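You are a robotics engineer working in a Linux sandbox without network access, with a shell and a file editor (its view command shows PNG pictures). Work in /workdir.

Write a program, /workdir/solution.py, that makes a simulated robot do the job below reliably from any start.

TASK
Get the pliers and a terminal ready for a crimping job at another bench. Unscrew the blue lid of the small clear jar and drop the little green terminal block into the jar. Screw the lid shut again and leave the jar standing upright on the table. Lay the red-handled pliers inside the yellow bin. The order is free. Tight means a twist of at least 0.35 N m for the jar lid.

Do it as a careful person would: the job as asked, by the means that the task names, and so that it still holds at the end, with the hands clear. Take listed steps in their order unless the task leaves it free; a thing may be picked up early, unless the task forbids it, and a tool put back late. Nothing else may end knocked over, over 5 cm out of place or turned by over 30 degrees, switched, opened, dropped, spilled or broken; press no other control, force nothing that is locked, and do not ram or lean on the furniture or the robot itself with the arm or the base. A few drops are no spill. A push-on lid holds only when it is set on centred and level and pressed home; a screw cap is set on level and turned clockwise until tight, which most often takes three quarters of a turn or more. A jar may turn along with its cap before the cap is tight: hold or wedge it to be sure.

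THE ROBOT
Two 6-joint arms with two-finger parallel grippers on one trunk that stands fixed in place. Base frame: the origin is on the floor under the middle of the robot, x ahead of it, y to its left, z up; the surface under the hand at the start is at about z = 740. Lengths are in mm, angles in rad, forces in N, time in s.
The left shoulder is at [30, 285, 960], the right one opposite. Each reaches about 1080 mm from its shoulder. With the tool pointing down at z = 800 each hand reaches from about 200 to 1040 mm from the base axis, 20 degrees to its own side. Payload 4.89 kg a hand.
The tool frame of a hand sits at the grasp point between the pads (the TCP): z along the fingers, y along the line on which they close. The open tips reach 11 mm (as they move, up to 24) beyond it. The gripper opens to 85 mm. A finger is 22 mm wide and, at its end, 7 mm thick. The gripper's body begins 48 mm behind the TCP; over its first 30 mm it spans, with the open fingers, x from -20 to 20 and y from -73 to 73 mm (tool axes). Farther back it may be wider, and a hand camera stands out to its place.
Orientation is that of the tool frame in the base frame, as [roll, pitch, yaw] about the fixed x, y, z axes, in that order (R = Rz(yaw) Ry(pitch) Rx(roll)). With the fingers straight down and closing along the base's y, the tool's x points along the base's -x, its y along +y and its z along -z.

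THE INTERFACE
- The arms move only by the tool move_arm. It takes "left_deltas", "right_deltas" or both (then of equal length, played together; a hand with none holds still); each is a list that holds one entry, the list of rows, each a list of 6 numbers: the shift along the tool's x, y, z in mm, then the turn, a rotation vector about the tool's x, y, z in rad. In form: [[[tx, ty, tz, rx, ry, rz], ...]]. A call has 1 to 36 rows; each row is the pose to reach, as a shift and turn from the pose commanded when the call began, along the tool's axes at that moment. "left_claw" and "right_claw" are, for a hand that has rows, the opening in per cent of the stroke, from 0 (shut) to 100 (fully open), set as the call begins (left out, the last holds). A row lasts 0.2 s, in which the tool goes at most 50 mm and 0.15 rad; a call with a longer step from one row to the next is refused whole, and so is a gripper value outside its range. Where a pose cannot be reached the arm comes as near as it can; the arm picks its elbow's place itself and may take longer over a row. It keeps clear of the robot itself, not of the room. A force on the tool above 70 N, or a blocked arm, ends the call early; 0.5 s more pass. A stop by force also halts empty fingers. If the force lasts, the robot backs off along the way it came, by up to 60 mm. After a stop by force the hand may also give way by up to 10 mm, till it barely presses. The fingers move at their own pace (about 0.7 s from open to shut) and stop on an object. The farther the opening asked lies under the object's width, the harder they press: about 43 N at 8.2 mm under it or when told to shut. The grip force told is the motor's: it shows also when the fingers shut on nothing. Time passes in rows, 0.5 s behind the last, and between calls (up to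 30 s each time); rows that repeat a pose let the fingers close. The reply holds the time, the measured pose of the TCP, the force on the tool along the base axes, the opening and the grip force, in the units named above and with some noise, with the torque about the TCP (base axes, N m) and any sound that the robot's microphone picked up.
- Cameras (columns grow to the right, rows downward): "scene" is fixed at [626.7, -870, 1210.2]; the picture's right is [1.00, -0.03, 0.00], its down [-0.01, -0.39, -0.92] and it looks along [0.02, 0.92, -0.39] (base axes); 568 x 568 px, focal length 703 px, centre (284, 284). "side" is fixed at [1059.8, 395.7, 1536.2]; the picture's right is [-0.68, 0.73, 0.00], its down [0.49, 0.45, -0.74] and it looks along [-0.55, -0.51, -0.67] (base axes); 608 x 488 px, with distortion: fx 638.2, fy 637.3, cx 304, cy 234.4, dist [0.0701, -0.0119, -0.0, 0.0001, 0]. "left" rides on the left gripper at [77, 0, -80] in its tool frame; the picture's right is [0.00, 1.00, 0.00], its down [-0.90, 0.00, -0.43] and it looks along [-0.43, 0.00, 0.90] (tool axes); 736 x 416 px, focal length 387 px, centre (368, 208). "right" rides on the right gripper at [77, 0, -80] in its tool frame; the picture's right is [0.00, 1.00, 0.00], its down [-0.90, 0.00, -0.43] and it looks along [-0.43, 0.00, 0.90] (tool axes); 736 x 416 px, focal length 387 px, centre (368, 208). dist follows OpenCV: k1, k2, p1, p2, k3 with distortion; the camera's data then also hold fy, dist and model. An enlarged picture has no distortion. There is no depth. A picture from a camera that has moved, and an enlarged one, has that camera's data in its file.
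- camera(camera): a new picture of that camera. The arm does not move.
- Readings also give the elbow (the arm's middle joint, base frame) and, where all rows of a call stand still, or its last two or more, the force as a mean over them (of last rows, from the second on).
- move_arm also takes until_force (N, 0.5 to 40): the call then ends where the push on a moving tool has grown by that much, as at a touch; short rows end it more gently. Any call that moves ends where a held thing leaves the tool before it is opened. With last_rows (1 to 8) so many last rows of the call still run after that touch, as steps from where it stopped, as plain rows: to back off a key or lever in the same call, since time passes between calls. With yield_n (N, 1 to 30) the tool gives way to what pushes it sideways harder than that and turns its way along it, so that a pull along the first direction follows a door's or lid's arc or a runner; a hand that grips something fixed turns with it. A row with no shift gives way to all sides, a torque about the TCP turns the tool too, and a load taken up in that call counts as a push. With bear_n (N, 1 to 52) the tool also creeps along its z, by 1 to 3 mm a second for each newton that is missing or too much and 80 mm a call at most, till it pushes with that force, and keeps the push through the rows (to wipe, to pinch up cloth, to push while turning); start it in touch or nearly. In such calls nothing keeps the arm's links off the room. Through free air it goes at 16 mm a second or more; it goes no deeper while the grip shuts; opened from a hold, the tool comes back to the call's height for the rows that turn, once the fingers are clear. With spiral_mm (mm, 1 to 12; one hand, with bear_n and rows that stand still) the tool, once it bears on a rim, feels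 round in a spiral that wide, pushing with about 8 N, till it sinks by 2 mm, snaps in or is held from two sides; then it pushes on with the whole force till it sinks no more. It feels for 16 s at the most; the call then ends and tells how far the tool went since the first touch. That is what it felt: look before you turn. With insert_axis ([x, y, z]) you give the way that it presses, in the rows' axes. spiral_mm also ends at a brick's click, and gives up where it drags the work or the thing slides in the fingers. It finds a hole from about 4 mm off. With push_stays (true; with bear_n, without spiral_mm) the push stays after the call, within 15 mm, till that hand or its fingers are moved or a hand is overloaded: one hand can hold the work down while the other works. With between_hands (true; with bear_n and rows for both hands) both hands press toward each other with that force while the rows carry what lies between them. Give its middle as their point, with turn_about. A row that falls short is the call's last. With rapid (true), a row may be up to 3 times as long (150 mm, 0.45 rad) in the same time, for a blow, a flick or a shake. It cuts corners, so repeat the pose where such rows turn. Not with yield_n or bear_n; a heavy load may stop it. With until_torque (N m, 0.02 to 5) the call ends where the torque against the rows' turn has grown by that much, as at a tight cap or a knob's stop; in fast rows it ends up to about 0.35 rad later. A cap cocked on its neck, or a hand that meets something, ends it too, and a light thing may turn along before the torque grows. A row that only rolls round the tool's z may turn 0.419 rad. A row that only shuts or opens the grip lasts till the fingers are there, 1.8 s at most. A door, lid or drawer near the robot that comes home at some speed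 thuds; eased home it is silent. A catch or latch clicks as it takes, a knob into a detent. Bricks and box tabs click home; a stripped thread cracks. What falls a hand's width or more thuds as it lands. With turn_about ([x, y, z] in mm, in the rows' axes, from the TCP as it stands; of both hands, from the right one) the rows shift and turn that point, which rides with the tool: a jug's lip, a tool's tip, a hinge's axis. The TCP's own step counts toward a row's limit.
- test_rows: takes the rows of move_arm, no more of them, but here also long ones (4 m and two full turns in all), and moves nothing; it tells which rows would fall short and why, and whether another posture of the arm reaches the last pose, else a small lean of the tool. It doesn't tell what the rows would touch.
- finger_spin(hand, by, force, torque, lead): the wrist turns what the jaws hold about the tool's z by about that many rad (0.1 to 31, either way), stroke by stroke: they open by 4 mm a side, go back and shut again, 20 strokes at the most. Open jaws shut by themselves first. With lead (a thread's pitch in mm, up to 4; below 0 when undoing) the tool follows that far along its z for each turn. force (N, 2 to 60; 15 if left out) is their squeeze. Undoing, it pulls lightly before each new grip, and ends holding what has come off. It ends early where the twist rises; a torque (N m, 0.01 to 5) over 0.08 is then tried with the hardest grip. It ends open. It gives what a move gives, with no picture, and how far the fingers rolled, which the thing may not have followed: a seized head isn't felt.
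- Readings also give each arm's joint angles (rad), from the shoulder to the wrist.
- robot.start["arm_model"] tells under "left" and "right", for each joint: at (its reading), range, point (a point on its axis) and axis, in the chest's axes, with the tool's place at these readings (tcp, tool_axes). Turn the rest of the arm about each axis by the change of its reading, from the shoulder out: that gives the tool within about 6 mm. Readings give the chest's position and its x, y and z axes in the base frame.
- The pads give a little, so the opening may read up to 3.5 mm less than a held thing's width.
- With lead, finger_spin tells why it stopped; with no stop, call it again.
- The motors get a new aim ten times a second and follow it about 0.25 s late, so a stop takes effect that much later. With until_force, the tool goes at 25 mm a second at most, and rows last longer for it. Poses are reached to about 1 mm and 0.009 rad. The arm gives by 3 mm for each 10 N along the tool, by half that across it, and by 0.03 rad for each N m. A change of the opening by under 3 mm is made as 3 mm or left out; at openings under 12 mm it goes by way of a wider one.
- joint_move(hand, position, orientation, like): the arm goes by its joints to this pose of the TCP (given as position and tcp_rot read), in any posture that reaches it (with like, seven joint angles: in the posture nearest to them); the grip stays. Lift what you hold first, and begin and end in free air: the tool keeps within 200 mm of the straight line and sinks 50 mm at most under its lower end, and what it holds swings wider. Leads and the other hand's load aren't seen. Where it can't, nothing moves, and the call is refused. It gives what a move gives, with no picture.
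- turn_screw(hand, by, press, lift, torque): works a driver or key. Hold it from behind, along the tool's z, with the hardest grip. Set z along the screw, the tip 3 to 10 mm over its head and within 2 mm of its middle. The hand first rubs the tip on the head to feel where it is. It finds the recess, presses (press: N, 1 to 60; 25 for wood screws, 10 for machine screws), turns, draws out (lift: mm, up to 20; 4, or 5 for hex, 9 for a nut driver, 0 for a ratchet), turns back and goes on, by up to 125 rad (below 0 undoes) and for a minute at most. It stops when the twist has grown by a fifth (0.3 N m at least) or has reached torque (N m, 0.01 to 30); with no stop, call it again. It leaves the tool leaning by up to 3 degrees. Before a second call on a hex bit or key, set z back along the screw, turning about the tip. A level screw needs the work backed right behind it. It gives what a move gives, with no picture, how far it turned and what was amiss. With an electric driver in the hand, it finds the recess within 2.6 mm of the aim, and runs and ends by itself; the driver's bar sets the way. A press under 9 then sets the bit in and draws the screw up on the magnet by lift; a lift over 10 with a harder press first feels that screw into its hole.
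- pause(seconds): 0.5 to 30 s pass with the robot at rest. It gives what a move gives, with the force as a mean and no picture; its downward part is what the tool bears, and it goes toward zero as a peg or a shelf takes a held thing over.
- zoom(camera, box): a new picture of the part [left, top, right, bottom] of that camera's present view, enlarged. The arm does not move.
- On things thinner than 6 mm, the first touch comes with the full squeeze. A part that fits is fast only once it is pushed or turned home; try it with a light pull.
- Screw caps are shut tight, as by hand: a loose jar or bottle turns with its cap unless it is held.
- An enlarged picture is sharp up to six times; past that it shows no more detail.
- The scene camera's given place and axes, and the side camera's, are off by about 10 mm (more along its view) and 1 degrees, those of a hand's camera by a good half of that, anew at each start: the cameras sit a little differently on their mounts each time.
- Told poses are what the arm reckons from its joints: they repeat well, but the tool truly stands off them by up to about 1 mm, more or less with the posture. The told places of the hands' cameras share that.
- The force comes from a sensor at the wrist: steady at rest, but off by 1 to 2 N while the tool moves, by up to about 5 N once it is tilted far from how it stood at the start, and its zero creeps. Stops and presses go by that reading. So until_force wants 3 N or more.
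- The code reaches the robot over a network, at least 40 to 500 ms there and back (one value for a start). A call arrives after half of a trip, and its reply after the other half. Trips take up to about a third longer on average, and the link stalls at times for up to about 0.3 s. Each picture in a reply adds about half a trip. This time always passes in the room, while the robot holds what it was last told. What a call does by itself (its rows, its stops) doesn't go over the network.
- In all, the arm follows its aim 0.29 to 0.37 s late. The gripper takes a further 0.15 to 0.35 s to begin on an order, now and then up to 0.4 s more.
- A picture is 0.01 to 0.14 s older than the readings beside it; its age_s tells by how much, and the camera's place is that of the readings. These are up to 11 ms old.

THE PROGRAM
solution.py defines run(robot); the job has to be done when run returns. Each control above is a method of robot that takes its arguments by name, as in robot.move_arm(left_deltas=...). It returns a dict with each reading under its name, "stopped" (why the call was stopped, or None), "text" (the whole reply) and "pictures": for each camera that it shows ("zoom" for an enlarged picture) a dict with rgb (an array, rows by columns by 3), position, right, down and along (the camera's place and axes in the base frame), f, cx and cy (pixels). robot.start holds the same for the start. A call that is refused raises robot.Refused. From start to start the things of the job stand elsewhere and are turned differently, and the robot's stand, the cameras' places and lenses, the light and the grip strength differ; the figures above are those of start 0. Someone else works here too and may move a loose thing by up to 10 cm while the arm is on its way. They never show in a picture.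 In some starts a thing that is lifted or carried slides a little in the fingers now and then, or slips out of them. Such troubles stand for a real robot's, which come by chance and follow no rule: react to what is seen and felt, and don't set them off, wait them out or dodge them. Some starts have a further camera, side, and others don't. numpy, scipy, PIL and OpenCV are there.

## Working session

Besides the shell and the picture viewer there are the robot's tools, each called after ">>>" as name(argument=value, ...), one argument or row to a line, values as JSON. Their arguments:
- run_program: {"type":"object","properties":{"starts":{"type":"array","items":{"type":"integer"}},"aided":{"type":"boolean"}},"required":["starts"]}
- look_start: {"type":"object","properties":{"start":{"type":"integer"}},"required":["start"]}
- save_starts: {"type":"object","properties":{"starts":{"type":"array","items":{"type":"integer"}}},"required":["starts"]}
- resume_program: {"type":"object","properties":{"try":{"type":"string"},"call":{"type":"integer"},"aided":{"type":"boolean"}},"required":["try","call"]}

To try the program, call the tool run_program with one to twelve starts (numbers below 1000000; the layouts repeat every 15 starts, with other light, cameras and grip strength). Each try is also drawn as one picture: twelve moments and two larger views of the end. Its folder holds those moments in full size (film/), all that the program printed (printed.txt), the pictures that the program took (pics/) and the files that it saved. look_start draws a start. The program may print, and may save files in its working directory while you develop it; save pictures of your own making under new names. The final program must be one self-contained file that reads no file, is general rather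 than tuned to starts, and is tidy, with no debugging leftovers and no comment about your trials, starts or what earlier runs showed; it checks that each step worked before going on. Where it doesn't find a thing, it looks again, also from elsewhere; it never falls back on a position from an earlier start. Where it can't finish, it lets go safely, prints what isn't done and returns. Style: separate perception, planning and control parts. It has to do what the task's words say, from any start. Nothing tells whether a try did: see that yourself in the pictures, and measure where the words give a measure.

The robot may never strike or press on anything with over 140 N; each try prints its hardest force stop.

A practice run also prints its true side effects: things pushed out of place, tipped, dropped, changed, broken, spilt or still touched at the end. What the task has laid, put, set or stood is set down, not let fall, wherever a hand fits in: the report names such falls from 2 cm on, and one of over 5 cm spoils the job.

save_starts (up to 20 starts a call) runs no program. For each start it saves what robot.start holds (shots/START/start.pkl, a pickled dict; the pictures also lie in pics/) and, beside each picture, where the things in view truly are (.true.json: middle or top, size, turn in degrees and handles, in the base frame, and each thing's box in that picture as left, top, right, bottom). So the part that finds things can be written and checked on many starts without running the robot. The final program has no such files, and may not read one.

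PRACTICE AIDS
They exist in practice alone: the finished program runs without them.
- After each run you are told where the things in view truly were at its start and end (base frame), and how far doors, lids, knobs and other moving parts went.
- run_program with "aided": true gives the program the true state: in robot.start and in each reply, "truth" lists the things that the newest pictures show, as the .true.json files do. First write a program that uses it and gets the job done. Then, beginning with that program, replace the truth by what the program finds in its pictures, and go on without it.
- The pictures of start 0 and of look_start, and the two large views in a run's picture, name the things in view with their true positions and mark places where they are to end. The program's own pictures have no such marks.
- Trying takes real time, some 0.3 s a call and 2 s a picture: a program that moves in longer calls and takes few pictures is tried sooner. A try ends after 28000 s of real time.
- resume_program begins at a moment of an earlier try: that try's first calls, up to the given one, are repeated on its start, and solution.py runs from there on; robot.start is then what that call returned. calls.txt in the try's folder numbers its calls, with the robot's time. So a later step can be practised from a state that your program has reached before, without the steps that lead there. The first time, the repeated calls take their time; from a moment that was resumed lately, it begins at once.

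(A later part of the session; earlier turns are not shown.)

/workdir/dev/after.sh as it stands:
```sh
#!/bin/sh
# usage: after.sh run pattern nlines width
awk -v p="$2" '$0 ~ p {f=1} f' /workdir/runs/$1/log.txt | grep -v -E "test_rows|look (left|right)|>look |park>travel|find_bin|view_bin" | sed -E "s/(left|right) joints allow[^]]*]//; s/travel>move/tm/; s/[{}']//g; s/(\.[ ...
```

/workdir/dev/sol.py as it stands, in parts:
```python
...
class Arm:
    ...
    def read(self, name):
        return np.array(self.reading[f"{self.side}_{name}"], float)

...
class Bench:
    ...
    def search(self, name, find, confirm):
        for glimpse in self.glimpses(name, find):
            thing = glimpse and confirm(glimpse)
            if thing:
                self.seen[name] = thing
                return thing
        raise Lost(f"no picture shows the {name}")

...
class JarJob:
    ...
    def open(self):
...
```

>>> run_program(
  starts=[1012,1013,1014,1015,1005,1007],
  aided=true,
)

```text
start 1012: the program ran to its end; ended at 197 s after 128 calls; force stops 0; side effects: none; picture: runs/021_start1012/film.png
truly, at the start (base frame, mm): parts jar middle [600.0, -50.0, 775.0], turned -90.0 degrees; terminal block middle [688.0, -203.0, 745.0], turned 149.0 degrees; pliers middle [530.0, -294.0, 748.0], turned 138.0 degrees; parts bin middle [520.0, 282.0, 802.0], turned -80.0 degrees; jar lid middle [600.0, -50.0, 807.0], turned -90.0 degrees; claw boom middle [786.0, 188.0, 826.0], turned to -0.0 degrees (shut -25.0, open 50.0); claw finger middle [775.0, 96.0, 828.0], turned to 17.5 degrees (shut 0.0, open 35.0); claw turntable middle [791.0, 235.0, 815.0], turned to -0.0 degrees (shut -75.0, open 75.0); stripboard middle [675.0, -295.0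, 748.0], turned -84.0 degrees; claw wrist middle [789.0, 135.0, 815.0], turned to 0.0 degrees (shut -75.0, open 75.0); claw thumb middle [815.0, 96.0, 828.0], turned to 17.5 degrees (shut 0.0, open 35.0)
truly, at the end (base frame, mm): parts jar middle [600.0, -50.0, 775.0], turned -90.0 degrees; terminal block middle [688.0, -203.0, 745.0], turned 149.0 degrees; pliers middle [531.0, 276.0, 752.0], turned -171.0 degrees; parts bin middle [520.0, 282.0, 802.0], turned -80.0 degrees; tester slider middle [711.0, -557.0, 764.0], slid to -0.0 (shut 0.0, open 10.0); cell tester middle [695.0, -525.0, 755.0], turned -90.0 degrees
truly, parts that move: claw boom turns from -25 (shut) to 50 (open) degrees: -0 at the start, -0 to -0 on the way, -0 at the end; claw finger turns from 0 (shut) to 35 (open) degrees: 17.5 at the start, 17.5 to 17.5 on the way, 17.5 at the end; claw turntable turns from -75 (shut) to 75 (open) degrees: -0 at the start, -0 to -0 on the way, -0 at the end; claw wrist turns from -75 (shut) to 75 (open) degrees: 0 at the start, 0 to 0 on the way, 0 at the end; claw thumb turns from 0 (shut) to 35 (open) degrees: 17.5 at the start, 17.5 to 17.5 on the way, 17.5 at the end; pan knob turns from -150 (shut) to 150 (open) degrees: 0 at the start, 0 to 0 on the way, 0 at the end; roll knob turns from -150 (shut) to 150 (open) degrees: -0 at the start, -0 to -0 on the way, -0 at the end; tilt knob turns from -150 (shut) to 150 (open) degrees: -50 at the start, -50 to -50 on the way, -50 at the end
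FAULT drop at 53 from the wall
Trouble: the pliers slipped out of the fingers.
Done: the pliers lie in the bin.
NOT DONE: the terminal block is in the jar.
Done: the lid is screwed tight.
Done: the jar stands upright.

start 1013: the program ran to its end; ended at 378 s after 198 calls; force stops 0; side effects: none; picture: runs/021_start1013/film.png
truly, at the start (base frame, mm): parts jar middle [650.0, 0.0, 775.0], turned -90.0 degrees; terminal block middle [748.0, -169.0, 745.0], turned 108.0 degrees; pliers middle [739.0, -347.0, 748.0], turned -174.0 degrees; parts bin middle [577.0, 226.0, 802.0], turned 136.0 degrees; jar lid middle [650.0, 0.0, 807.0], turned -90.0 degrees; stripboard middle [725.0, -245.0, 748.0], turned -84.0 degrees; claw finger middle [825.0, 146.0, 828.0], turned to 17.5 degrees (shut 0.0, open 35.0); claw boom middle [836.0, 238.0, 826.0], turned to -0.0 degrees (shut -25.0, open 50.0); claw wrist middle [839.0, 185.0, 815.0], turned to 0.0 degrees (shut -75.0, open 75.0); claw thumb middle [865.0, 146.0, 828.0], turned to 17.5 degrees (shut 0.0, open 35.0); claw turntable middle [841.0, 285.0, 815.0], turned to -0.0 degrees (shut -75.0, open 75.0)
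truly, at the end (base frame, mm): parts jar middle [650.0, 0.0, 775.0], turned -90.0 degrees; terminal block middle [748.0, -169.0, 745.0], turned 108.0 degrees; pliers middle [577.0, 239.0, 752.0], turned -134.0 degrees; parts bin middle [576.0, 227.0, 802.0], turned 136.0 degrees
truly, parts that move: claw finger turns from 0 (shut) to 35 (open) degrees: 17.5 at the start, 17.5 to 17.5 on the way, 17.5 at the end; claw boom turns from -25 (shut) to 50 (open) degrees: -0 at the start, -0 to -0 on the way, -0 at the end; claw wrist turns from -75 (shut) to 75 (open) degrees: 0 at the start, 0 to 0 on the way, 0 at the end; claw thumb turns from 0 (shut) to 35 (open) degrees: 17.5 at the start, 17.5 to 17.5 on the way, 17.5 at the end; claw turntable turns from -75 (shut) to 75 (open) degrees: -0 at the start, -0 to -0 on the way, -0 at the end; tester slider slides from 0 (shut) to 10 (open) mm: -0 at the start, -0 to -0 on the way, -0 at the end; heater switch turns from -12 (shut) to 12 (open) degrees: -12 at the start, -12 to -12 on the way, -12 at the end
Trouble: the grip missed the pliers.
FAULT drop at 34 from the wall
Trouble: the pliers slipped out of the fingers.
Trouble: the pliers slipped out of the fingers.
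Done: the pliers lie in the bin.
NOT DONE: the terminal block is in the jar.
Done: the lid is screwed tight.
Done: the jar stands upright.

start 1014: the program ran to its end; ended at 289 s after 176 calls; force stops 0; side effects: none; picture: runs/021_start1014/film.png
truly, at the start (base frame, mm): parts jar middle [700.0, 50.0, 775.0], turned -90.0 degrees; terminal block middle [896.0, -20.0, 745.0], turned 105.0 degrees; pliers middle [894.0, -113.0, 748.0], turned -3.0 degrees; parts bin middle [650.0, 274.0, 802.0], turned 68.0 degrees; jar lid middle [700.0, 50.0, 807.0], turned -90.0 degrees; stripboard middle [775.0, -195.0, 748.0], turned -84.0 degrees; claw boom middle [886.0, 288.0, 826.0], turned to -0.0 degrees (shut -25.0, open 50.0); claw turntable middle [891.0, 335.0, 815.0], turned to -0.0 degrees (shut -75.0, open 75.0); claw finger middle [875.0, 196.0, 828.0], turned to 17.5 degrees (shut 0.0, open 35.0); claw wrist middle [889.0, 235.0, 815.0], turned to 0.0 degrees (shut -75.0, open 75.0)
truly, at the end (base frame, mm): parts jar middle [700.0, 50.0, 775.0], turned -90.0 degrees; terminal block middle [896.0, -20.0, 745.0], turned 105.0 degrees; pliers middle [661.0, 278.0, 752.0], turned 159.0 degrees; parts bin middle [650.0, 274.0, 802.0], turned 68.0 degrees
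truly, parts that move: claw boom turns from -25 (shut) to 50 (open) degrees: -0 at the start, -0 to -0 on the way, -0 at the end; claw turntable turns from -75 (shut) to 75 (open) degrees: -0 at the start, -0 to -0 on the way, -0 at the end; claw finger turns from 0 (shut) to 35 (open) degrees: 17.5 at the start, 17.5 to 17.5 on the way, 17.5 at the end; claw wrist turns from -75 (shut) to 75 (open) degrees: 0 at the start, 0 to 0 on the way, 0 at the end; claw thumb turns from 0 (shut) to 35 (open) degrees: 17.5 at the start, 17.5 to 17.5 on the way, 17.5 at the end
FAULT drop at 46 from the wall
Trouble: the pliers slipped out of the fingers.
Done: the pliers lie in the bin.
NOT DONE: the terminal block is in the jar.
Done: the lid is screwed tight.
Done: the jar stands upright.

start 1015: the program ran to its end; ended at 232 s after 151 calls; force stops 0; side effects: none; picture: runs/021_start1015/film.png
truly, at the start (base frame, mm): parts jar middle [650.0, 50.0, 775.0], turned -90.0 degrees; terminal block middle [826.0, -20.0, 745.0], turned 0.0 degrees; pliers middle [820.0, -172.0, 748.0], turned -77.0 degrees; parts bin middle [536.0, 370.0, 802.0], turned -170.0 degrees; claw boom middle [836.0, 288.0, 826.0], turned to -0.0 degrees (shut -25.0, open 50.0); claw turntable middle [841.0, 335.0, 815.0], turned to -0.0 degrees (shut -75.0, open 75.0); claw finger middle [825.0, 196.0, 828.0], turned to 17.5 degrees (shut 0.0, open 35.0); jar lid middle [650.0, 50.0, 807.0], turned -90.0 degrees; claw wrist middle [839.0, 235.0, 815.0], turned to 0.0 degrees (shut -75.0, open 75.0)
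truly, at the end (base frame, mm): parts jar middle [650.0, 50.0, 775.0], turned -90.0 degrees; terminal block middle [826.0, -20.0, 745.0], turned 0.0 degrees; pliers middle [540.0, 381.0, 752.0], turned -80.0 degrees; parts bin middle [536.0, 370.0, 802.0], turned -170.0 degrees
truly, parts that move: claw boom turns from -25 (shut) to 50 (open) degrees: -0 at the start, -0 to -0 on the way, -0 at the end; claw turntable turns from -75 (shut) to 75 (open) degrees: -0 at the start, -0 to -0 on the way, -0 at the end; claw finger turns from 0 (shut) to 35 (open) degrees: 17.5 at the start, 17.5 to 17.5 on the way, 17.5 at the end; claw wrist turns from -75 (shut) to 75 (open) degrees: 0 at the start, 0 to 0 on the way, 0 at the end; claw thumb turns from 0 (shut) to 35 (open) degrees: 17.5 at the start, 17.5 to 17.5 on the way, 17.5 at the end; claw knob turns from -150 (shut) to 150 (open) degrees: 0 at the start, 0 to 0 on the way, 0 at the end; tilt knob turns from -150 (shut) to 150 (open) degrees: -50 at the start, -50 to -50 on the way, -50 at the end
FAULT drop at 39 from the wall
Trouble: the pliers slipped out of the fingers.
Done: the pliers lie in the bin.
NOT DONE: the terminal block is in the jar.
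Done: the lid is screwed tight.
Done: the jar stands upright.

start 1005: the program ran to its end; ended at 228 s after 138 calls; force stops 0; side effects: pliers was dropped, not set down; pliers was let fall 12 cm into its place; picture: runs/021_start1005/film.png
truly, at the start (base frame, mm): parts jar middle [650.0, 0.0, 775.0], turned -90.0 degrees; terminal block middle [755.0, -163.0, 745.0], turned 156.0 degrees; pliers middle [807.0, -266.0, 748.0], turned -94.0 degrees; parts bin middle [607.0, 185.0, 802.0], turned 95.0 degrees; stripboard middle [725.0, -245.0, 748.0], turned -84.0 degrees; jar lid middle [650.0, 0.0, 807.0], turned -90.0 degrees; cell tester middle [745.0, -475.0, 755.0], turned -90.0 degrees; tester slider middle [761.0, -507.0, 764.0], slid to -0.0 (shut 0.0, open 10.0); flux pen middle [835.0, -456.0, 746.0], turned -97.0 degrees; claw finger middle [825.0, 146.0, 828.0], turned to 17.5 degrees (shut 0.0, open 35.0); claw boom middle [836.0, 238.0, 826.0], turned to -0.0 degrees (shut -25.0, open 50.0); soldering iron middle [910.0, -395.0, 770.0], turned -90.0 degrees; iron rest middle [910.0, -379.0, 763.0], turned -90.0 degrees
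truly, at the end (base frame, mm): parts jar middle [649.0, -8.0, 775.0], turned -87.0 degrees; terminal block middle [755.0, -163.0, 745.0], turned 156.0 degrees; pliers middle [657.0, 46.0, 748.0], turned -17.0 degrees; parts bin middle [607.0, 185.0, 802.0], turned 95.0 degrees
truly, parts that move: tester slider slides from 0 (shut) to 10 (open) mm: -0 at the start, -0 to -0 on the way, -0 at the end; claw finger turns from 0 (shut) to 35 (open) degrees: 17.5 at the start, 17.5 to 17.5 on the way, 17.5 at the end; claw boom turns from -25 (shut) to 50 (open) degrees: -0 at the start, -0 to -0 on the way, -0 at the end; claw thumb turns from 0 (shut) to 35 (open) degrees: 17.5 at the start, 17.5 to 17.5 on the way, 17.5 at the end; claw wrist turns from -75 (shut) to 75 (open) degrees: 0 at the start, 0 to 0 on the way, 0 at the end; claw turntable turns from -75 (shut) to 75 (open) degrees: -0 at the start, -0 to -0 on the way, -0 at the end
FAULT drop at 48 from the wall
Trouble: the pliers slipped out of the fingers.
Trouble: neither hand can get at the pliers.
Trouble: neither hand can get at the pliers.
Trouble: neither hand can get at the pliers.
Trouble: neither hand can get at the pliers.
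NOT DONE: the pliers lie in the bin.
NOT DONE: the terminal block is in the jar.
Done: the lid is screwed tight.
Done: the jar stands upright.

start 1007: the program ran to its end; ended at 292 s after 149 calls; force stops 0; side effects: none; picture: runs/021_start1007/film.png
truly, at the start (base frame, mm): parts jar middle [650.0, 0.0, 775.0], turned -90.0 degrees; terminal block middle [776.0, -152.0, 745.0], turned -15.0 degrees; pliers middle [763.0, -333.0, 748.0], turned 172.0 degrees; parts bin middle [580.0, 191.0, 802.0], turned -174.0 degrees; claw boom middle [836.0, 238.0, 826.0], turned to -0.0 degrees (shut -25.0, open 50.0); jar lid middle [650.0, 0.0, 807.0], turned -90.0 degrees; claw finger middle [825.0, 146.0, 828.0], turned to 17.5 degrees (shut 0.0, open 35.0); claw turntable middle [841.0, 285.0, 815.0], turned to -0.0 degrees (shut -75.0, open 75.0); claw wrist middle [839.0, 185.0, 815.0], turned to 0.0 degrees (shut -75.0, open 75.0); claw thumb middle [865.0, 146.0, 828.0], turned to 17.5 degrees (shut 0.0, open 35.0); stripboard middle [725.0, -245.0, 748.0], turned -84.0 degrees
truly, at the end (base frame, mm): parts jar middle [650.0, 0.0, 775.0], turned -90.0 degrees; terminal block middle [776.0, -152.0, 745.0], turned -15.0 degrees; pliers middle [589.0, 188.0, 752.0], turned 96.0 degrees; parts bin middle [580.0, 191.0, 802.0], turned -174.0 degrees
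truly, parts that move: claw boom turns from -25 (shut) to 50 (open) degrees: -0 at the start, -0 to -0 on the way, -0 at the end; claw finger turns from 0 (shut) to 35 (open) degrees: 17.5 at the start, 17.5 to 17.5 on the way, 17.5 at the end; claw turntable turns from -75 (shut) to 75 (open) degrees: -0 at the start, -0 to -0 on the way, -0 at the end; claw wrist turns from -75 (shut) to 75 (open) degrees: 0 at the start, 0 to 0 on the way, 0 at the end; claw thumb turns from 0 (shut) to 35 (open) degrees: 17.5 at the start, 17.5 to 17.5 on the way, 17.5 at the end; tester slider slides from 0 (shut) to 10 (open) mm: -0 at the start, -0 to -0 on the way, -0 at the end; heater switch turns from -12 (shut) to 12 (open) degrees: -12 at the start, -12 to -12 on the way, -12 at the end
FAULT drop at 49 from the wall
Trouble: the pliers slipped out of the fingers.
Done: the pliers lie in the bin.
NOT DONE: the terminal block is in the jar.
Done: the lid is screwed tight.
Done: the jar stands upright.
```

```bash
cd /workdir; for s in 1012 1013 1014 1015 1005 1007; do echo == $s; dev/after.sh 021_start$s FAULT 200 130| grep -E "drag_clear (right|left)|drag_clear>lower|\* (pl|parts)|>>> (T|F)|pick>grip" | head -12; done
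```

```text
== 1012
 >>> FAULT drop at 53 from the wall
 * pliers [596.0,108.0,748.0] -179.0 179
 >>> Trouble: the pliers slipped out of the fingers.
116 step>pick>grip right right_claw: 0.0 t=167.8 [592.5,116.4,763.1] h=-178.6 l=0.1 F=[-0.1,0.2,2.6] gap=49.2 
 * pliers [596.0,109.0,748.0] -179.0 179
 * pliers [596.0,109.0,915.0] -179.0 179
 * pliers [530.0,276.0,915.0] -171.0 179
 * pliers [531.0,276.0,752.0] -171.0 179
== 1013
 >>> FAULT drop at 34 from the wall
 * pliers [615.0,117.0,748.0] -136.0 1
 * parts bin [576.0,227.0,802.0] 136.0 0
 >>> Trouble: the pliers slipped out of the fingers.
137 bring_near>drag_clear>lower right force: 5 t=240.2 [616.6,112.3,777.3] h=-46.4 l=18.2 F=[-0.7,0.0,0.0] gap=0.0 stopped in row 
138 step>bring_near>drag_clear right force: 12 t=246.2 [736.0,142.5,778.8] h=-46.4 l=18.3 F=[-3.1,0.6,3.3] gap=0.0 
 * pliers [673.0,132.0,748.0] -124.0 1
159 step>pick>grip right right_claw: 0.0 t=294.8 [681.4,122.4,764.6] h=-131.4 l=0.3 F=[-0.4,0.4,2.1] gap=50.0 
 * pliers [677.0,127.0,748.0] -128.0 1
 * pliers [678.0,127.0,748.0] -130.0 1
 >>> Trouble: the pliers slipped out of the fingers.
187 step>pick>grip right right_claw: 0.0 t=347.5 [682.0,119.9,762.6] h=-129.5 l=0.1 F=[-0.4,0.1,-0.4] gap=49.6 
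== 1014
 >>> FAULT drop at 46 from the wall
 * pliers [648.0,171.0,748.0] 146.0 1
 >>> Trouble: the pliers slipped out of the fingers.
143 bring_near>drag_clear>lower right force: 5 t=217.0 [639.0,164.9,775.0] h=-134.5 l=30.0 F=[1.0,-2.7,-0.3] gap=0.0 stopped in ro
144 step>bring_near>drag_clear right force: 12 t=221.0 [579.9,120.4,777.0] h=-134.5 l=30.4 F=[4.2,0.8,3.5] gap=0.0 
 * pliers [593.0,144.0,748.0] 174.0 1
165 step>pick>grip left left_claw: 0.0 t=260.6 [586.7,131.5,763.4] h=166.9 l=0.4 F=[2.5,0.9,2.9] gap=49.5 
 * pliers [590.0,138.0,748.0] 168.0 1
 * pliers [589.0,138.0,914.0] 168.0 1
 * pliers [660.0,277.0,914.0] 159.0 1
 * pliers [661.0,278.0,752.0] 159.0 1
== 1015
 >>> FAULT drop at 39 from the wall
 * pliers [591.0,149.0,748.0] -179.0 179
 >>> Trouble: the pliers slipped out of the fingers.
140 step>pick>grip left left_claw: 0.0 t=204.1 [585.9,156.4,762.3] h=-178.8 l=0.2 F=[0.5,-0.8,-0.3] gap=49.1 
 * pliers [591.0,149.0,915.0] -179.0 179
 * pliers [541.0,381.0,916.0] -80.0 179
 * pliers [540.0,381.0,752.0] -80.0 179
== 1005
 >>> FAULT drop at 48 from the wall
 * parts jar [649.0,-8.0,775.0] -87.0 0
 * pliers [657.0,46.0,748.0] -17.0 1
 >>> Trouble: the pliers slipped out of the fingers.
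 >>> Trouble: neither hand can get at the pliers.
 >>> Trouble: neither hand can get at the pliers.
 >>> Trouble: neither hand can get at the pliers.
 >>> Trouble: neither hand can get at the pliers.
== 1007
 >>> FAULT drop at 49 from the wall
 * pliers [731.0,189.0,748.0] 103.0 1
 >>> Trouble: the pliers slipped out of the fingers.
111 bring_near>pick>grip right right_claw: 0.0 t=196.6 [723.3,189.1,765.7] h=103.0 l=12.1 F=[0.7,0.3,-0.2] gap=49.2 
 * pliers [731.0,188.0,748.0] 102.0 1
 * pliers [732.0,189.0,914.0] 102.0 1
 * pliers [529.0,-113.0,914.0] 89.0 1
 * pliers [528.0,-112.0,748.0] 89.0 1
137 step>pick>grip right right_claw: 0.0 t=257.4 [522.0,-102.9,762.8] h=-90.7 l=0.2 F=[0.0,-0.3,-0.2] gap=48.8 
 * pliers [529.0,-112.0,748.0] 88.0 1
 * pliers [529.0,-113.0,917.0] 88.0 1
 * pliers [588.0,188.0,917.0] 96.0 1
```

```bash
cd /workdir/dev; mv fault.py fault_wall.py; cat > rep.py <<'E'
import re,sys,glob
for d in sorted(glob.glob(f'/workdir/runs/{sys.argv[1]}_start*')):
    L=open(d+'/log.txt').read().split('\n'); out=[]; t0=None
    for i,l in enumerate(L):
        m=re.search(r't=([\d.]+) \[([^]]*)\]',l)
        if m and 'pick>grip' in l and '0.0}' in l: t0=float(m.group(1)); p0=m.group(2)
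        if '>>> Trouble' in l:
            j=max(k for k in range(i) if ' t=' in L[k]); m=re.search(r't=([\d.]+) \[([^]]*)\]',L[j])
            s=f"   {L[j].split()[0]} {L[j].split()[1]} {l.strip()[13:60]}"
            if 'slipped' in l:
                name='pliers' if 'pliers' in l else 'terminal' if 'terminal' in l else 'jar lid'
                nxt=next((x.strip() for x in L[j:] if '* '+name in x),'')
                s+=f" {float(m.group(1))-t0:.1f}s [{p0}]->[{m.group(2)}] {nxt[2:]}"
            out.append(re.sub(r'\.\d\b(?=[],])','',s))
    tw=[re.search(r'T=\[[^]]*, ([-\d.]+)\]',l).group(1) for l in L if 'build_twist' in l]
    sp=sum('feel_in' in l for l in L)
    fm=max(max(abs(float(x)) for x in re.search(r'F=\[([^]]*)\]',l).group(1).split(',')) for l in L if 'F=[' in l)
    print(d.split('/')[-1],'twist',tw[-1:],'spirals',sp,'Fmax',fm,'NOT DONE' if any('NOT DONE' in l for l in L) else '')
    for o in out: print(o)
E
```

```text
(no output)
```

>>> run_program(
  starts=[197,198,199,200,201,202,203,204,205,206,207,208],
  aided=true,
)

```text
start 197: the program ran to its end; ended at 398 s after 230 calls; force stops 0; side effects: none; picture: runs/022_start197/film.png
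truly, at the start (base frame, mm): parts jar middle [650.0, 0.0, 775.0], turned -90.0 degrees; terminal block middle [776.0, -152.0, 745.0], turned -15.0 degrees; pliers middle [763.0, -333.0, 748.0], turned 172.0 degrees; parts bin middle [580.0, 191.0, 802.0], turned -174.0 degrees; jar lid middle [650.0, 0.0, 807.0], turned -90.0 degrees; claw finger middle [825.0, 146.0, 828.0], turned to 17.5 degrees (shut 0.0, open 35.0); claw boom middle [836.0, 238.0, 826.0], turned to -0.0 degrees (shut -25.0, open 50.0); claw wrist middle [839.0, 185.0, 815.0], turned to 0.0 degrees (shut -75.0, open 75.0); stripboard middle [725.0, -245.0, 748.0], turned -84.0 degrees; claw turntable middle [841.0, 285.0, 815.0], turned to -0.0 degrees (shut -75.0, open 75.0); claw thumb middle [865.0, 146.0, 828.0], turned to 17.5 degrees (shut 0.0, open 35.0)
truly, at the end (base frame, mm): parts jar middle [649.0, -1.0, 775.0], turned -91.0 degrees; terminal block middle [649.0, 0.0, 749.0], turned -34.0 degrees; pliers middle [586.0, 180.0, 752.0], turned 96.0 degrees; parts bin middle [580.0, 191.0, 802.0], turned -174.0 degrees
truly, parts that move: claw finger turns from 0 (shut) to 35 (open) degrees: 17.5 at the start, 17.5 to 17.5 on the way, 17.5 at the end; claw boom turns from -25 (shut) to 50 (open) degrees: -0 at the start, -0 to -0 on the way, -0 at the end; claw wrist turns from -75 (shut) to 75 (open) degrees: 0 at the start, 0 to 0 on the way, 0 at the end; claw turntable turns from -75 (shut) to 75 (open) degrees: -0 at the start, -0 to -0 on the way, -0 at the end; claw thumb turns from 0 (shut) to 35 (open) degrees: 17.5 at the start, 17.5 to 17.5 on the way, 17.5 at the end; tester slider slides from 0 (shut) to 10 (open) mm: -0 at the start, -0 to -0 on the way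, -0 at the end; heater switch turns from -12 (shut) to 12 (open) degrees: -12 at the start, -12 to -12 on the way, -12 at the end
Done: the pliers lie in the bin.
Done: the terminal block is in the jar.
Done: the lid is screwed tight.
Done: the jar stands upright.

start 198: the program ran to its end; ended at 425 s after 232 calls; force stops 0; side effects: none; picture: runs/022_start198/film.png
truly, at the start (base frame, mm): parts jar middle [600.0, 50.0, 775.0], turned -90.0 degrees; terminal block middle [695.0, 3.0, 745.0], turned 52.0 degrees; pliers middle [775.0, -197.0, 748.0], turned -89.0 degrees; parts bin middle [505.0, 264.0, 802.0], turned -58.0 degrees; jar lid middle [600.0, 50.0, 807.0], turned -90.0 degrees
truly, at the end (base frame, mm): parts jar middle [601.0, 50.0, 775.0], turned -92.0 degrees; terminal block middle [600.0, 50.0, 749.0], turned 152.0 degrees; pliers middle [503.0, 253.0, 752.0], turned 32.0 degrees; parts bin middle [505.0, 264.0, 802.0], turned -58.0 degrees; tester slider middle [711.0, -457.0, 764.0], slid to -0.0 (shut 0.0, open 10.0)
truly, parts that move: pan knob turns from -150 (shut) to 150 (open) degrees: 0 at the start, 0 to 0 on the way, 0 at the end; claw finger turns from 0 (shut) to 35 (open) degrees: 17.5 at the start, 17.5 to 17.5 on the way, 17.5 at the end; claw thumb turns from 0 (shut) to 35 (open) degrees: 17.5 at the start, 17.5 to 17.5 on the way, 17.5 at the end; claw wrist turns from -75 (shut) to 75 (open) degrees: 0 at the start, 0 to 0 on the way, 0 at the end; claw boom turns from -25 (shut) to 50 (open) degrees: -0 at the start, -0 to -0 on the way, -0 at the end; claw turntable turns from -75 (shut) to 75 (open) degrees: -0 at the start, -0 to -0 on the way, -0 at the end; tester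 slider slides from 0 (shut) to 10 (open) mm: -0 at the start, -0 to -0 on the way, -0 at the end
Done: the pliers lie in the bin.
Done: the terminal block is in the jar.
Done: the lid is screwed tight.
Done: the jar stands upright.

start 199: the program ran to its end; ended at 404 s after 232 calls; force stops 0; side effects: none; picture: runs/022_start199/film.png
truly, at the start (base frame, mm): parts jar middle [650.0, 50.0, 775.0], turned -90.0 degrees; terminal block middle [802.0, -74.0, 745.0], turned -71.0 degrees; pliers middle [702.0, -296.0, 748.0], turned 169.0 degrees; parts bin middle [617.0, 271.0, 802.0], turned -59.0 degrees; claw boom middle [836.0, 288.0, 826.0], turned to -0.0 degrees (shut -25.0, open 50.0); claw turntable middle [841.0, 335.0, 815.0], turned to -0.0 degrees (shut -75.0, open 75.0); claw finger middle [825.0, 196.0, 828.0], turned to 17.5 degrees (shut 0.0, open 35.0); claw wrist middle [839.0, 235.0, 815.0], turned to 0.0 degrees (shut -75.0, open 75.0); claw thumb middle [865.0, 196.0, 828.0], turned to 17.5 degrees (shut 0.0, open 35.0)
truly, at the end (base frame, mm): parts jar middle [651.0, 49.0, 775.0], turned -93.0 degrees; terminal block middle [651.0, 50.0, 749.0], turned -31.0 degrees; pliers middle [623.0, 285.0, 752.0], turned -148.0 degrees; parts bin middle [617.0, 271.0, 802.0], turned -59.0 degrees
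truly, parts that move: claw boom turns from -25 (shut) to 50 (open) degrees: -0 at the start, -0 to -0 on the way, -0 at the end; claw turntable turns from -75 (shut) to 75 (open) degrees: -0 at the start, -0 to -0 on the way, -0 at the end; claw finger turns from 0 (shut) to 35 (open) degrees: 17.5 at the start, 17.5 to 17.5 on the way, 17.5 at the end; claw wrist turns from -75 (shut) to 75 (open) degrees: 0 at the start, 0 to 0 on the way, 0 at the end; claw thumb turns from 0 (shut) to 35 (open) degrees: 17.5 at the start, 17.5 to 17.5 on the way, 17.5 at the end; tester slider slides from 0 (shut) to 10 (open) mm: -0 at the start, -0 to -0 on the way, -0 at the end; heater switch turns from -12 (shut) to 12 (open) degrees: -12 at the start, -12 to -12 on the way, -12 at the end; voltage dial turns from 0 (shut) to 270 (open) degrees: 112.5 at the start, 112.5 to 112.5 on the way, 112.5 at the end
Done: the pliers lie in the bin.
Done: the terminal block is in the jar.
Done: the lid is screwed tight.
Done: the jar stands upright.

start 200: the program ran to its end; ended at 452 s after 267 calls; force stops 0; side effects: none; picture: runs/022_start200/film.png
truly, at the start (base frame, mm): parts jar middle [650.0, 50.0, 775.0], turned -90.0 degrees; terminal block middle [715.0, -95.0, 745.0], turned -172.0 degrees; pliers middle [807.0, -215.0, 748.0], turned -94.0 degrees; parts bin middle [515.0, 339.0, 802.0], turned -108.0 degrees; claw boom middle [836.0, 288.0, 826.0], turned to -0.0 degrees (shut -25.0, open 50.0); claw turntable middle [841.0, 335.0, 815.0], turned to -0.0 degrees (shut -75.0, open 75.0); jar lid middle [650.0, 50.0, 807.0], turned -90.0 degrees
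truly, at the end (base frame, mm): parts jar middle [649.0, 49.0, 775.0], turned -92.0 degrees; terminal block middle [648.0, 50.0, 749.0], turned 149.0 degrees; pliers middle [506.0, 333.0, 752.0], turned -19.0 degrees; parts bin middle [515.0, 339.0, 802.0], turned -108.0 degrees
truly, parts that move: claw boom turns from -25 (shut) to 50 (open) degrees: -0 at the start, -0 to -0 on the way, -0 at the end; claw turntable turns from -75 (shut) to 75 (open) degrees: -0 at the start, -0 to -0 on the way, -0 at the end; claw finger turns from 0 (shut) to 35 (open) degrees: 17.5 at the start, 17.5 to 17.5 on the way, 17.5 at the end; claw thumb turns from 0 (shut) to 35 (open) degrees: 17.5 at the start, 17.5 to 17.5 on the way, 17.5 at the end; claw wrist turns from -75 (shut) to 75 (open) degrees: 0 at the start, 0 to 0 on the way, 0 at the end; tester slider slides from 0 (shut) to 10 (open) mm: -0 at the start, -0 to -0 on the way, -0 at the end; heater switch turns from -12 (shut) to 12 (open) degrees: -12 at the start, -12 to -12 on the way, -12 at the end; voltage dial turns from 0 (shut) to 270 (open) degrees: 112.5 at the start, 112.5 to 112.5 on the way, 112.5 at the end
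Trouble: the grip missed the terminal block.
Done: the pliers lie in the bin.
Done: the terminal block is in the jar.
Done: the lid is screwed tight.
Done: the jar stands upright.

start 201: the program ran to its end; ended at 588 s after 298 calls; force stops 0; side effects: none; picture: runs/022_start201/film.png
truly, at the start (base frame, mm): parts jar middle [700.0, 0.0, 775.0], turned -90.0 degrees; terminal block middle [856.0, -88.0, 745.0], turned -62.0 degrees; pliers middle [865.0, -167.0, 748.0], turned -176.0 degrees; parts bin middle [667.0, 190.0, 802.0], turned -74.0 degrees; jar lid middle [700.0, 0.0, 807.0], turned -90.0 degrees
truly, at the end (base frame, mm): parts jar middle [699.0, -1.0, 775.0], turned -91.0 degrees; terminal block middle [700.0, -2.0, 748.0], turned -39.0 degrees; pliers middle [678.0, 199.0, 752.0], turned -162.0 degrees; parts bin middle [667.0, 190.0, 802.0], turned -74.0 degrees
truly, parts that move: claw finger turns from 0 (shut) to 35 (open) degrees: 17.5 at the start, 17.5 to 17.5 on the way, 17.5 at the end; claw thumb turns from 0 (shut) to 35 (open) degrees: 17.5 at the start, 17.5 to 17.5 on the way, 17.5 at the end; claw wrist turns from -75 (shut) to 75 (open) degrees: 0 at the start, 0 to 0 on the way, 0 at the end; claw boom turns from -25 (shut) to 50 (open) degrees: -0 at the start, -0 to -0 on the way, -0 at the end; claw turntable turns from -75 (shut) to 75 (open) degrees: -0 at the start, -0 to -0 on the way, -0 at the end
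Trouble: the pliers slipped out of the fingers.
Trouble: the terminal block slipped out of the fingers.
Done: the pliers lie in the bin.
Done: the terminal block is in the jar.
Done: the lid is screwed tight.
Done: the jar stands upright.

start 202: the program ran to its end; ended at 406 s after 232 calls; force stops 0; side effects: none; picture: runs/022_start202/film.png
truly, at the start (base frame, mm): parts jar middle [600.0, -50.0, 775.0], turned -90.0 degrees; terminal block middle [688.0, -203.0, 745.0], turned 149.0 degrees; pliers middle [530.0, -294.0, 748.0], turned 138.0 degrees; parts bin middle [520.0, 282.0, 802.0], turned -80.0 degrees; claw boom middle [786.0, 188.0, 826.0], turned to -0.0 degrees (shut -25.0, open 50.0); claw finger middle [775.0, 96.0, 828.0], turned to 17.5 degrees (shut 0.0, open 35.0); jar lid middle [600.0, -50.0, 807.0], turned -90.0 degrees; claw wrist middle [789.0, 135.0, 815.0], turned to 0.0 degrees (shut -75.0, open 75.0); claw turntable middle [791.0, 235.0, 815.0], turned to -0.0 degrees (shut -75.0, open 75.0); claw thumb middle [815.0, 96.0, 828.0], turned to 17.5 degrees (shut 0.0, open 35.0)
truly, at the end (base frame, mm): parts jar middle [599.0, -51.0, 775.0], turned -91.0 degrees; terminal block middle [597.0, -50.0, 749.0], turned -35.0 degrees; pliers middle [528.0, 293.0, 752.0], turned -170.0 degrees; parts bin middle [520.0, 282.0, 802.0], turned -80.0 degrees; tester slider middle [711.0, -557.0, 764.0], slid to -0.0 (shut 0.0, open 10.0); cell tester middle [695.0, -525.0, 755.0], turned -90.0 degrees
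truly, parts that move: claw boom turns from -25 (shut) to 50 (open) degrees: -0 at the start, -0 to -0 on the way, -0 at the end; claw finger turns from 0 (shut) to 35 (open) degrees: 17.5 at the start, 17.5 to 17.5 on the way, 17.5 at the end; claw wrist turns from -75 (shut) to 75 (open) degrees: 0 at the start, 0 to 0 on the way, 0 at the end; claw turntable turns from -75 (shut) to 75 (open) degrees: -0 at the start, -0 to -0 on the way, -0 at the end; claw thumb turns from 0 (shut) to 35 (open) degrees: 17.5 at the start, 17.5 to 17.5 on the way, 17.5 at the end; pan knob turns from -150 (shut) to 150 (open) degrees: 0 at the start, 0 to 0 on the way, 0 at the end; roll knob turns from -150 (shut) to 150 (open) degrees: -0 at the start, -0 to -0 on the way, -0 at the end; tilt knob turns from -150 (shut) to 150 (open) degrees: -50 at the start, -50 to -50 on the way, -50 at the end
Done: the pliers lie in the bin.
Done: the terminal block is in the jar.
Done: the lid is screwed tight.
Done: the jar stands upright.

start 203: the program ran to its end; ended at 435 s after 226 calls; force stops 0; side effects: none; picture: runs/022_start203/film.png
truly, at the start (base frame, mm): parts jar middle [650.0, 0.0, 775.0], turned -90.0 degrees; terminal block middle [748.0, -169.0, 745.0], turned 108.0 degrees; pliers middle [739.0, -347.0, 748.0], turned -174.0 degrees; parts bin middle [577.0, 226.0, 802.0], turned 136.0 degrees; jar lid middle [650.0, 0.0, 807.0], turned -90.0 degrees; claw finger middle [825.0, 146.0, 828.0], turned to 17.5 degrees (shut 0.0, open 35.0); claw boom middle [836.0, 238.0, 826.0], turned to -0.0 degrees (shut -25.0, open 50.0); stripboard middle [725.0, -245.0, 748.0], turned -84.0 degrees; claw wrist middle [839.0, 185.0, 815.0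], turned to 0.0 degrees (shut -75.0, open 75.0); claw turntable middle [841.0, 285.0, 815.0], turned to -0.0 degrees (shut -75.0, open 75.0)
truly, at the end (base frame, mm): parts jar middle [649.0, -1.0, 775.0], turned -91.0 degrees; terminal block middle [648.0, 1.0, 749.0], turned 146.0 degrees; pliers middle [578.0, 238.0, 752.0], turned -134.0 degrees; parts bin middle [577.0, 226.0, 802.0], turned 136.0 degrees
truly, parts that move: claw finger turns from 0 (shut) to 35 (open) degrees: 17.5 at the start, 17.5 to 17.5 on the way, 17.5 at the end; claw boom turns from -25 (shut) to 50 (open) degrees: -0 at the start, -0 to -0 on the way, -0 at the end; claw wrist turns from -75 (shut) to 75 (open) degrees: 0 at the start, 0 to 0 on the way, 0 at the end; claw turntable turns from -75 (shut) to 75 (open) degrees: -0 at the start, -0 to -0 on the way, -0 at the end; claw thumb turns from 0 (shut) to 35 (open) degrees: 17.5 at the start, 17.5 to 17.5 on the way, 17.5 at the end; tester slider slides from 0 (shut) to 10 (open) mm: -0 at the start, -0 to -0 on the way, -0 at the end; heater switch turns from -12 (shut) to 12 (open) degrees: -12 at the start, -12 to -12 on the way, -12 at the end
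Done: the pliers lie in the bin.
Done: the terminal block is in the jar.
Done: the lid is screwed tight.
Done: the jar stands upright.

start 204: the program ran to its end; ended at 501 s after 280 calls; force stops 0; side effects: none; picture: runs/022_start204/film.png
truly, at the start (base frame, mm): parts jar middle [700.0, 50.0, 775.0], turned -90.0 degrees; terminal block middle [896.0, -20.0, 745.0], turned 105.0 degrees; pliers middle [894.0, -113.0, 748.0], turned -3.0 degrees; parts bin middle [650.0, 274.0, 802.0], turned 68.0 degrees; jar lid middle [700.0, 50.0, 807.0], turned -90.0 degrees; claw boom middle [886.0, 288.0, 826.0], turned to -0.0 degrees (shut -25.0, open 50.0); claw finger middle [875.0, 196.0, 828.0], turned to 17.5 degrees (shut 0.0, open 35.0); claw turntable middle [891.0, 335.0, 815.0], turned to -0.0 degrees (shut -75.0, open 75.0); claw wrist middle [889.0, 235.0, 815.0], turned to 0.0 degrees (shut -75.0, open 75.0); claw thumb middle [915.0, 196.0, 828.0], turned to 17.5 degrees (shut 0.0, open 35.0)
truly, at the end (base frame, mm): parts jar middle [698.0, 50.0, 775.0], turned -91.0 degrees; terminal block middle [698.0, 50.0, 749.0], turned -35.0 degrees; pliers middle [663.0, 277.0, 752.0], turned 158.0 degrees; parts bin middle [650.0, 274.0, 802.0], turned 68.0 degrees
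truly, parts that move: claw boom turns from -25 (shut) to 50 (open) degrees: -0 at the start, -0 to -0 on the way, -0 at the end; claw finger turns from 0 (shut) to 35 (open) degrees: 17.5 at the start, 17.5 to 17.5 on the way, 17.5 at the end; claw turntable turns from -75 (shut) to 75 (open) degrees: -0 at the start, -0 to -0 on the way, -0 at the end; claw wrist turns from -75 (shut) to 75 (open) degrees: 0 at the start, 0 to 0 on the way, 0 at the end; claw thumb turns from 0 (shut) to 35 (open) degrees: 17.5 at the start, 17.5 to 17.5 on the way, 17.5 at the end
Done: the pliers lie in the bin.
Done: the terminal block is in the jar.
Done: the lid is screwed tight.
Done: the jar stands upright.

start 205: the program ran to its end; ended at 561 s after 285 calls; force stops 0; side effects: none; picture: runs/022_start205/film.png
truly, at the start (base frame, mm): parts jar middle [650.0, 50.0, 775.0], turned -90.0 degrees; terminal block middle [826.0, -20.0, 745.0], turned 0.0 degrees; pliers middle [820.0, -172.0, 748.0], turned -77.0 degrees; parts bin middle [536.0, 370.0, 802.0], turned -170.0 degrees; jar lid middle [650.0, 50.0, 807.0], turned -90.0 degrees; stripboard middle [725.0, -195.0, 748.0], turned -84.0 degrees; claw boom middle [836.0, 288.0, 826.0], turned to -0.0 degrees (shut -25.0, open 50.0); claw turntable middle [841.0, 335.0, 815.0], turned to -0.0 degrees (shut -75.0, open 75.0); claw finger middle [825.0, 196.0, 828.0], turned to 17.5 degrees (shut 0.0, open 35.0); claw wrist middle [839.0, 235.0, 815.0], turned to 0.0 degrees (shut -75.0, open 75.0); claw thumb middle [865.0, 196.0, 828.0], turned to 17.5 degrees (shut 0.0, open 35.0)
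truly, at the end (base frame, mm): parts jar middle [651.0, 50.0, 775.0], turned -93.0 degrees; terminal block middle [651.0, 50.0, 749.0], turned -31.0 degrees; pliers middle [544.0, 364.0, 752.0], turned 102.0 degrees; parts bin middle [536.0, 370.0, 802.0], turned -170.0 degrees
truly, parts that move: claw boom turns from -25 (shut) to 50 (open) degrees: -0 at the start, -0 to -0 on the way, -0 at the end; claw turntable turns from -75 (shut) to 75 (open) degrees: -0 at the start, -0 to -0 on the way, -0 at the end; claw finger turns from 0 (shut) to 35 (open) degrees: 17.5 at the start, 17.5 to 17.5 on the way, 17.5 at the end; claw wrist turns from -75 (shut) to 75 (open) degrees: 0 at the start, 0 to 0 on the way, 0 at the end; claw thumb turns from 0 (shut) to 35 (open) degrees: 17.5 at the start, 17.5 to 17.5 on the way, 17.5 at the end
Trouble: the fingers met something on their way down to the pliers.
Done: the pliers lie in the bin.
Done: the terminal block is in the jar.
Done: the lid is screwed tight.
Done: the jar stands upright.

start 206: the program ran to its end; ended at 384 s after 229 calls; force stops 0; side effects: none; picture: runs/022_start206/film.png
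truly, at the start (base frame, mm): parts jar middle [650.0, -50.0, 775.0], turned -90.0 degrees; terminal block middle [701.0, -148.0, 745.0], turned -87.0 degrees; pliers middle [807.0, -316.0, 748.0], turned -94.0 degrees; parts bin middle [569.0, 300.0, 802.0], turned -134.0 degrees; jar lid middle [650.0, -50.0, 807.0], turned -90.0 degrees; claw finger middle [825.0, 96.0, 828.0], turned to 17.5 degrees (shut 0.0, open 35.0); claw boom middle [836.0, 188.0, 826.0], turned to -0.0 degrees (shut -25.0, open 50.0); claw wrist middle [839.0, 135.0, 815.0], turned to 0.0 degrees (shut -75.0, open 75.0); claw turntable middle [841.0, 235.0, 815.0], turned to -0.0 degrees (shut -75.0, open 75.0); claw thumb middle [865.0, 96.0, 828.0], turned to 17.5 degrees (shut 0.0, open 35.0); stripboard middle [725.0, -295.0, 748.0], turned -84.0 degrees
truly, at the end (base frame, mm): parts jar middle [651.0, -50.0, 775.0], turned -92.0 degrees; terminal block middle [650.0, -50.0, 749.0], turned -37.0 degrees; pliers middle [559.0, 302.0, 752.0], turned -44.0 degrees; parts bin middle [569.0, 300.0, 802.0], turned -134.0 degrees
truly, parts that move: claw finger turns from 0 (shut) to 35 (open) degrees: 17.5 at the start, 17.5 to 17.5 on the way, 17.5 at the end; claw boom turns from -25 (shut) to 50 (open) degrees: -0 at the start, -0 to -0 on the way, -0 at the end; claw wrist turns from -75 (shut) to 75 (open) degrees: 0 at the start, 0 to 0 on the way, 0 at the end; claw turntable turns from -75 (shut) to 75 (open) degrees: -0 at the start, -0 to -0 on the way, -0 at the end; claw thumb turns from 0 (shut) to 35 (open) degrees: 17.5 at the start, 17.5 to 17.5 on the way, 17.5 at the end; pan knob turns from -150 (shut) to 150 (open) degrees: 0 at the start, 0 to 0 on the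 way, 0 at the end; claw knob turns from -150 (shut) to 150 (open) degrees: 0 at the start, 0 to 0 on the way, 0 at the end; tilt knob turns from -150 (shut) to 150 (open) degrees: -50 at the start, -50 to -50 on the way, -50 at the end
Done: the pliers lie in the bin.
Done: the terminal block is in the jar.
Done: the lid is screwed tight.
Done: the jar stands upright.

start 207: the program ran to its end; ended at 408 s after 233 calls; force stops 0; side effects: none; picture: runs/022_start207/film.png
truly, at the start (base frame, mm): parts jar middle [650.0, -50.0, 775.0], turned -90.0 degrees; terminal block middle [828.0, -172.0, 745.0], turned 123.0 degrees; pliers middle [642.0, -222.0, 748.0], turned 91.0 degrees; parts bin middle [572.0, 322.0, 802.0], turned 55.0 degrees; jar lid middle [650.0, -50.0, 807.0], turned -90.0 degrees
truly, at the end (base frame, mm): parts jar middle [648.0, -50.0, 775.0], turned -91.0 degrees; terminal block middle [648.0, -50.0, 749.0], turned 143.0 degrees; pliers middle [585.0, 323.0, 752.0], turned 145.0 degrees; parts bin middle [572.0, 322.0, 802.0], turned 55.0 degrees
truly, parts that move: claw finger turns from 0 (shut) to 35 (open) degrees: 17.5 at the start, 17.5 to 17.5 on the way, 17.5 at the end; claw thumb turns from 0 (shut) to 35 (open) degrees: 17.5 at the start, 17.5 to 17.5 on the way, 17.5 at the end; claw wrist turns from -75 (shut) to 75 (open) degrees: 0 at the start, 0 to 0 on the way, 0 at the end; claw boom turns from -25 (shut) to 50 (open) degrees: -0 at the start, -0 to -0 on the way, -0 at the end; claw turntable turns from -75 (shut) to 75 (open) degrees: -0 at the start, -0 to -0 on the way, -0 at the end; claw knob turns from -150 (shut) to 150 (open) degrees: 0 at the start, 0 to 0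 on the way, 0 at the end; tilt knob turns from -150 (shut) to 150 (open) degrees: -50 at the start, -50 to -50 on the way, -50 at the end; roll knob turns from -150 (shut) to 150 (open) degrees: -0 at the start, -0 to -0 on the way, -0 at the end
Done: the pliers lie in the bin.
Done: the terminal block is in the jar.
Done: the lid is screwed tight.
Done: the jar stands upright.

start 208: the program ran to its end; ended at 437 s after 233 calls; force stops 0; side effects: none; picture: runs/022_start208/film.png
truly, at the start (base frame, mm): parts jar middle [700.0, 50.0, 775.0], turned -90.0 degrees; terminal block middle [876.0, -135.0, 745.0], turned -54.0 degrees; pliers middle [674.0, -210.0, 748.0], turned 116.0 degrees; parts bin middle [619.0, 275.0, 802.0], turned -45.0 degrees; jar lid middle [700.0, 50.0, 807.0], turned -90.0 degrees; stripboard middle [775.0, -195.0, 748.0], turned -84.0 degrees
truly, at the end (base frame, mm): parts jar middle [700.0, 49.0, 775.0], turned -92.0 degrees; terminal block middle [699.0, 50.0, 749.0], turned 147.0 degrees; pliers middle [621.0, 288.0, 752.0], turned -135.0 degrees; parts bin middle [619.0, 275.0, 802.0], turned -45.0 degrees
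truly, parts that move: claw finger turns from 0 (shut) to 35 (open) degrees: 17.5 at the start, 17.5 to 17.5 on the way, 17.5 at the end; claw thumb turns from 0 (shut) to 35 (open) degrees: 17.5 at the start, 17.5 to 17.5 on the way, 17.5 at the end; claw wrist turns from -75 (shut) to 75 (open) degrees: 0 at the start, 0 to 0 on the way, 0 at the end; claw boom turns from -25 (shut) to 50 (open) degrees: -0 at the start, -0 to -0 on the way, -0 at the end; claw turntable turns from -75 (shut) to 75 (open) degrees: -0 at the start, -0 to -0 on the way, -0 at the end; tester slider slides from 0 (shut) to 10 (open) mm: -0 at the start, -0 to -0 on the way, -0 at the end
Done: the pliers lie in the bin.
Done: the terminal block is in the jar.
Done: the lid is screwed tight.
Done: the jar stands upright.
```

```bash
cd /workdir; python3 dev/rep.py 022
```

```text
022_start197 twist ['0.57'] spirals 0 Fmax 5.3 
022_start198 twist ['0.57'] spirals 0 Fmax 3.6 
022_start199 twist ['0.58'] spirals 0 Fmax 3.1 
022_start200 twist ['0.56'] spirals 0 Fmax 6.8 
   119 bring_near>pick>grip the grip missed the terminal block.
022_start201 twist ['0.59'] spirals 0 Fmax 4.6 
   81 step>pick>rise the pliers slipped out of the fingers. 2.2s [862, -175, 763]->[862, -176, 895] pliers [859, -169, 748] -180.0 1
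   146 set_down>carry>travel the terminal block slipped out of the fingers. 4.6s [857, -89, 765]->[781, -95, 850] terminal block [844, -48, 744] -37.0 90
022_start202 twist ['0.6'] spirals 0 Fmax 4.5 
022_start203 twist ['0.6'] spirals 0 Fmax 5.0 
022_start204 twist ['0.6'] spirals 0 Fmax 3.4 
022_start205 twist ['0.58'] spirals 0 Fmax 7.0 
   106 step>pick>lower the fingers met something on their way down to 
022_start206 twist ['0.58'] spirals 0 Fmax 3.7 
022_start207 twist ['0.6'] spirals 0 Fmax 5.0 
022_start208 twist ['0.5'] spirals 0 Fmax 5.3 
```

```bash
cd /workdir; for s in 205 200; do echo == $s; grep -B10 -A1 ">>> Trouble" runs/022_start$s/log.txt | grep -v -E "test_rows|>look |park>travel|find_bin|view_bin" | sed -E "s/[{}']//g; s/(\.[0-9][0-9])[0-9]+/\1/g; s/np.float64//g; s/Thing\(place=//; s/, /,/g; s/ +/ /g; s/until_//; s/ T=\[[^]]*\]//" | cut -c1-150; done; grep -E "\* pliers" runs/022_start205/log.txt | head -20
```

```text
== 205
101 pick>hover>travel left left_claw: 74.17 t=164.9 [522.1,-67.5,889.9] h=-89.9 l=0.2 F=[0.3,-0.4,-0.7] gap=63.2 
102 pick>hover>lower left force: 6 t=169.1 [522.2,-67.5,817.8] h=-89.9 l=0.2 F=[0.1,0.1,0.1] gap=63.2 
 = find_pliers ([522.19,-61.78,739.78]),yaw=(-1.57),spread=(0.09))
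105 step>pick>hover left left_claw: 74.23 t=173.8 [521.9,-65.4,817.0] h=-89.9 l=0.2 F=[0.6,-0.4,-0.5] gap=63.2 
 * pliers [480.0,-58.0,748.0] -79.0 1
106 step>pick>lower left force: 4.0 t=176.8 [522.0,-65.5,773.5] h=-89.9 l=0.2 F=[0.6,-0.3,1.7] gap=63.2 stopped in row 7 (left hand): the force on the
 * pliers [452.0,-54.0,748.0] -86.0 1
 >>> Trouble: the fingers met something on their way down to the pliers.
107 clear_hands>rise left t=179.6 [521.4,-65.6,929.7] h=-89.9 l=0.2 F=[0.1,0.0,-0.3] gap=63.2 
== 200
112 pick>hover>lower right force: 6 t=168.5 [713.6,-93.7,821.4] h=-171.4 l=0.2 F=[-0.1,0.6,0.7] gap=28.1 
 = find_terminal ([713.8 ,-93.45,740.39]),yaw=(0.15),spread=0.0)
115 bring_near>pick>hover right right_claw: 32.94 t=170.0 [713.7,-93.7,821.4] h=-171.4 l=0.2 F=[-0.1,0.6,0.6] gap=28.1 
116 bring_near>pick>lower right force: 4.0 t=174.2 [713.9,-93.6,763.5] h=-171.4 l=0.1 F=[0.7,0.2,0.6] gap=28.1 stopped in row 13 (right hand): the for
 * terminal block [770.0,-42.0,745.0] -177.0 0
117 stage>bring_near>pick right t=175.3 [713.5,-93.5,765.7] h=-171.4 l=0.2 F=[0.3,1.1,-0.4] gap=28.1 
118 bring_near>pick>grip right right_claw: 0.0 t=176.8 [713.6,-93.5,765.6] h=-171.4 l=0.2 F=[0.2,1.2,-0.2] gap=0.0 
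119 bring_near>pick>grip right right_claw: 32.94 t=178.4 [713.5,-93.5,765.6] h=-171.4 l=0.2 F=[0.1,1.2,-0.3] gap=28.1 
 >>> Trouble: the grip missed the terminal block.
120 clear_hands>rise right t=180.9 [713.4,-93.9,929.2] h=-171.4 l=0.2 F=[0.8,-0.2,-0.7] gap=28.1 
        * pliers [820.0, -172.0, 748.0] -77.0 1
        * pliers [821.0, -171.0, 748.0] -77.0 1
        * pliers [820.0, -172.0, 836.0] -77.0 1
        * pliers [513.0, -61.0, 837.0] -90.0 1
        * pliers [514.0, -61.0, 748.0] -90.0 1
        * pliers [480.0, -58.0, 748.0] -79.0 1
        * pliers [452.0, -54.0, 748.0] -86.0 1
        * pliers [463.0, -58.0, 748.0] -97.0 1
        * pliers [462.0, -58.0, 913.0] -97.0 1
        * pliers [544.0, 364.0, 912.0] 102.0 1
        * pliers [544.0, 364.0, 752.0] 102.0 1
```

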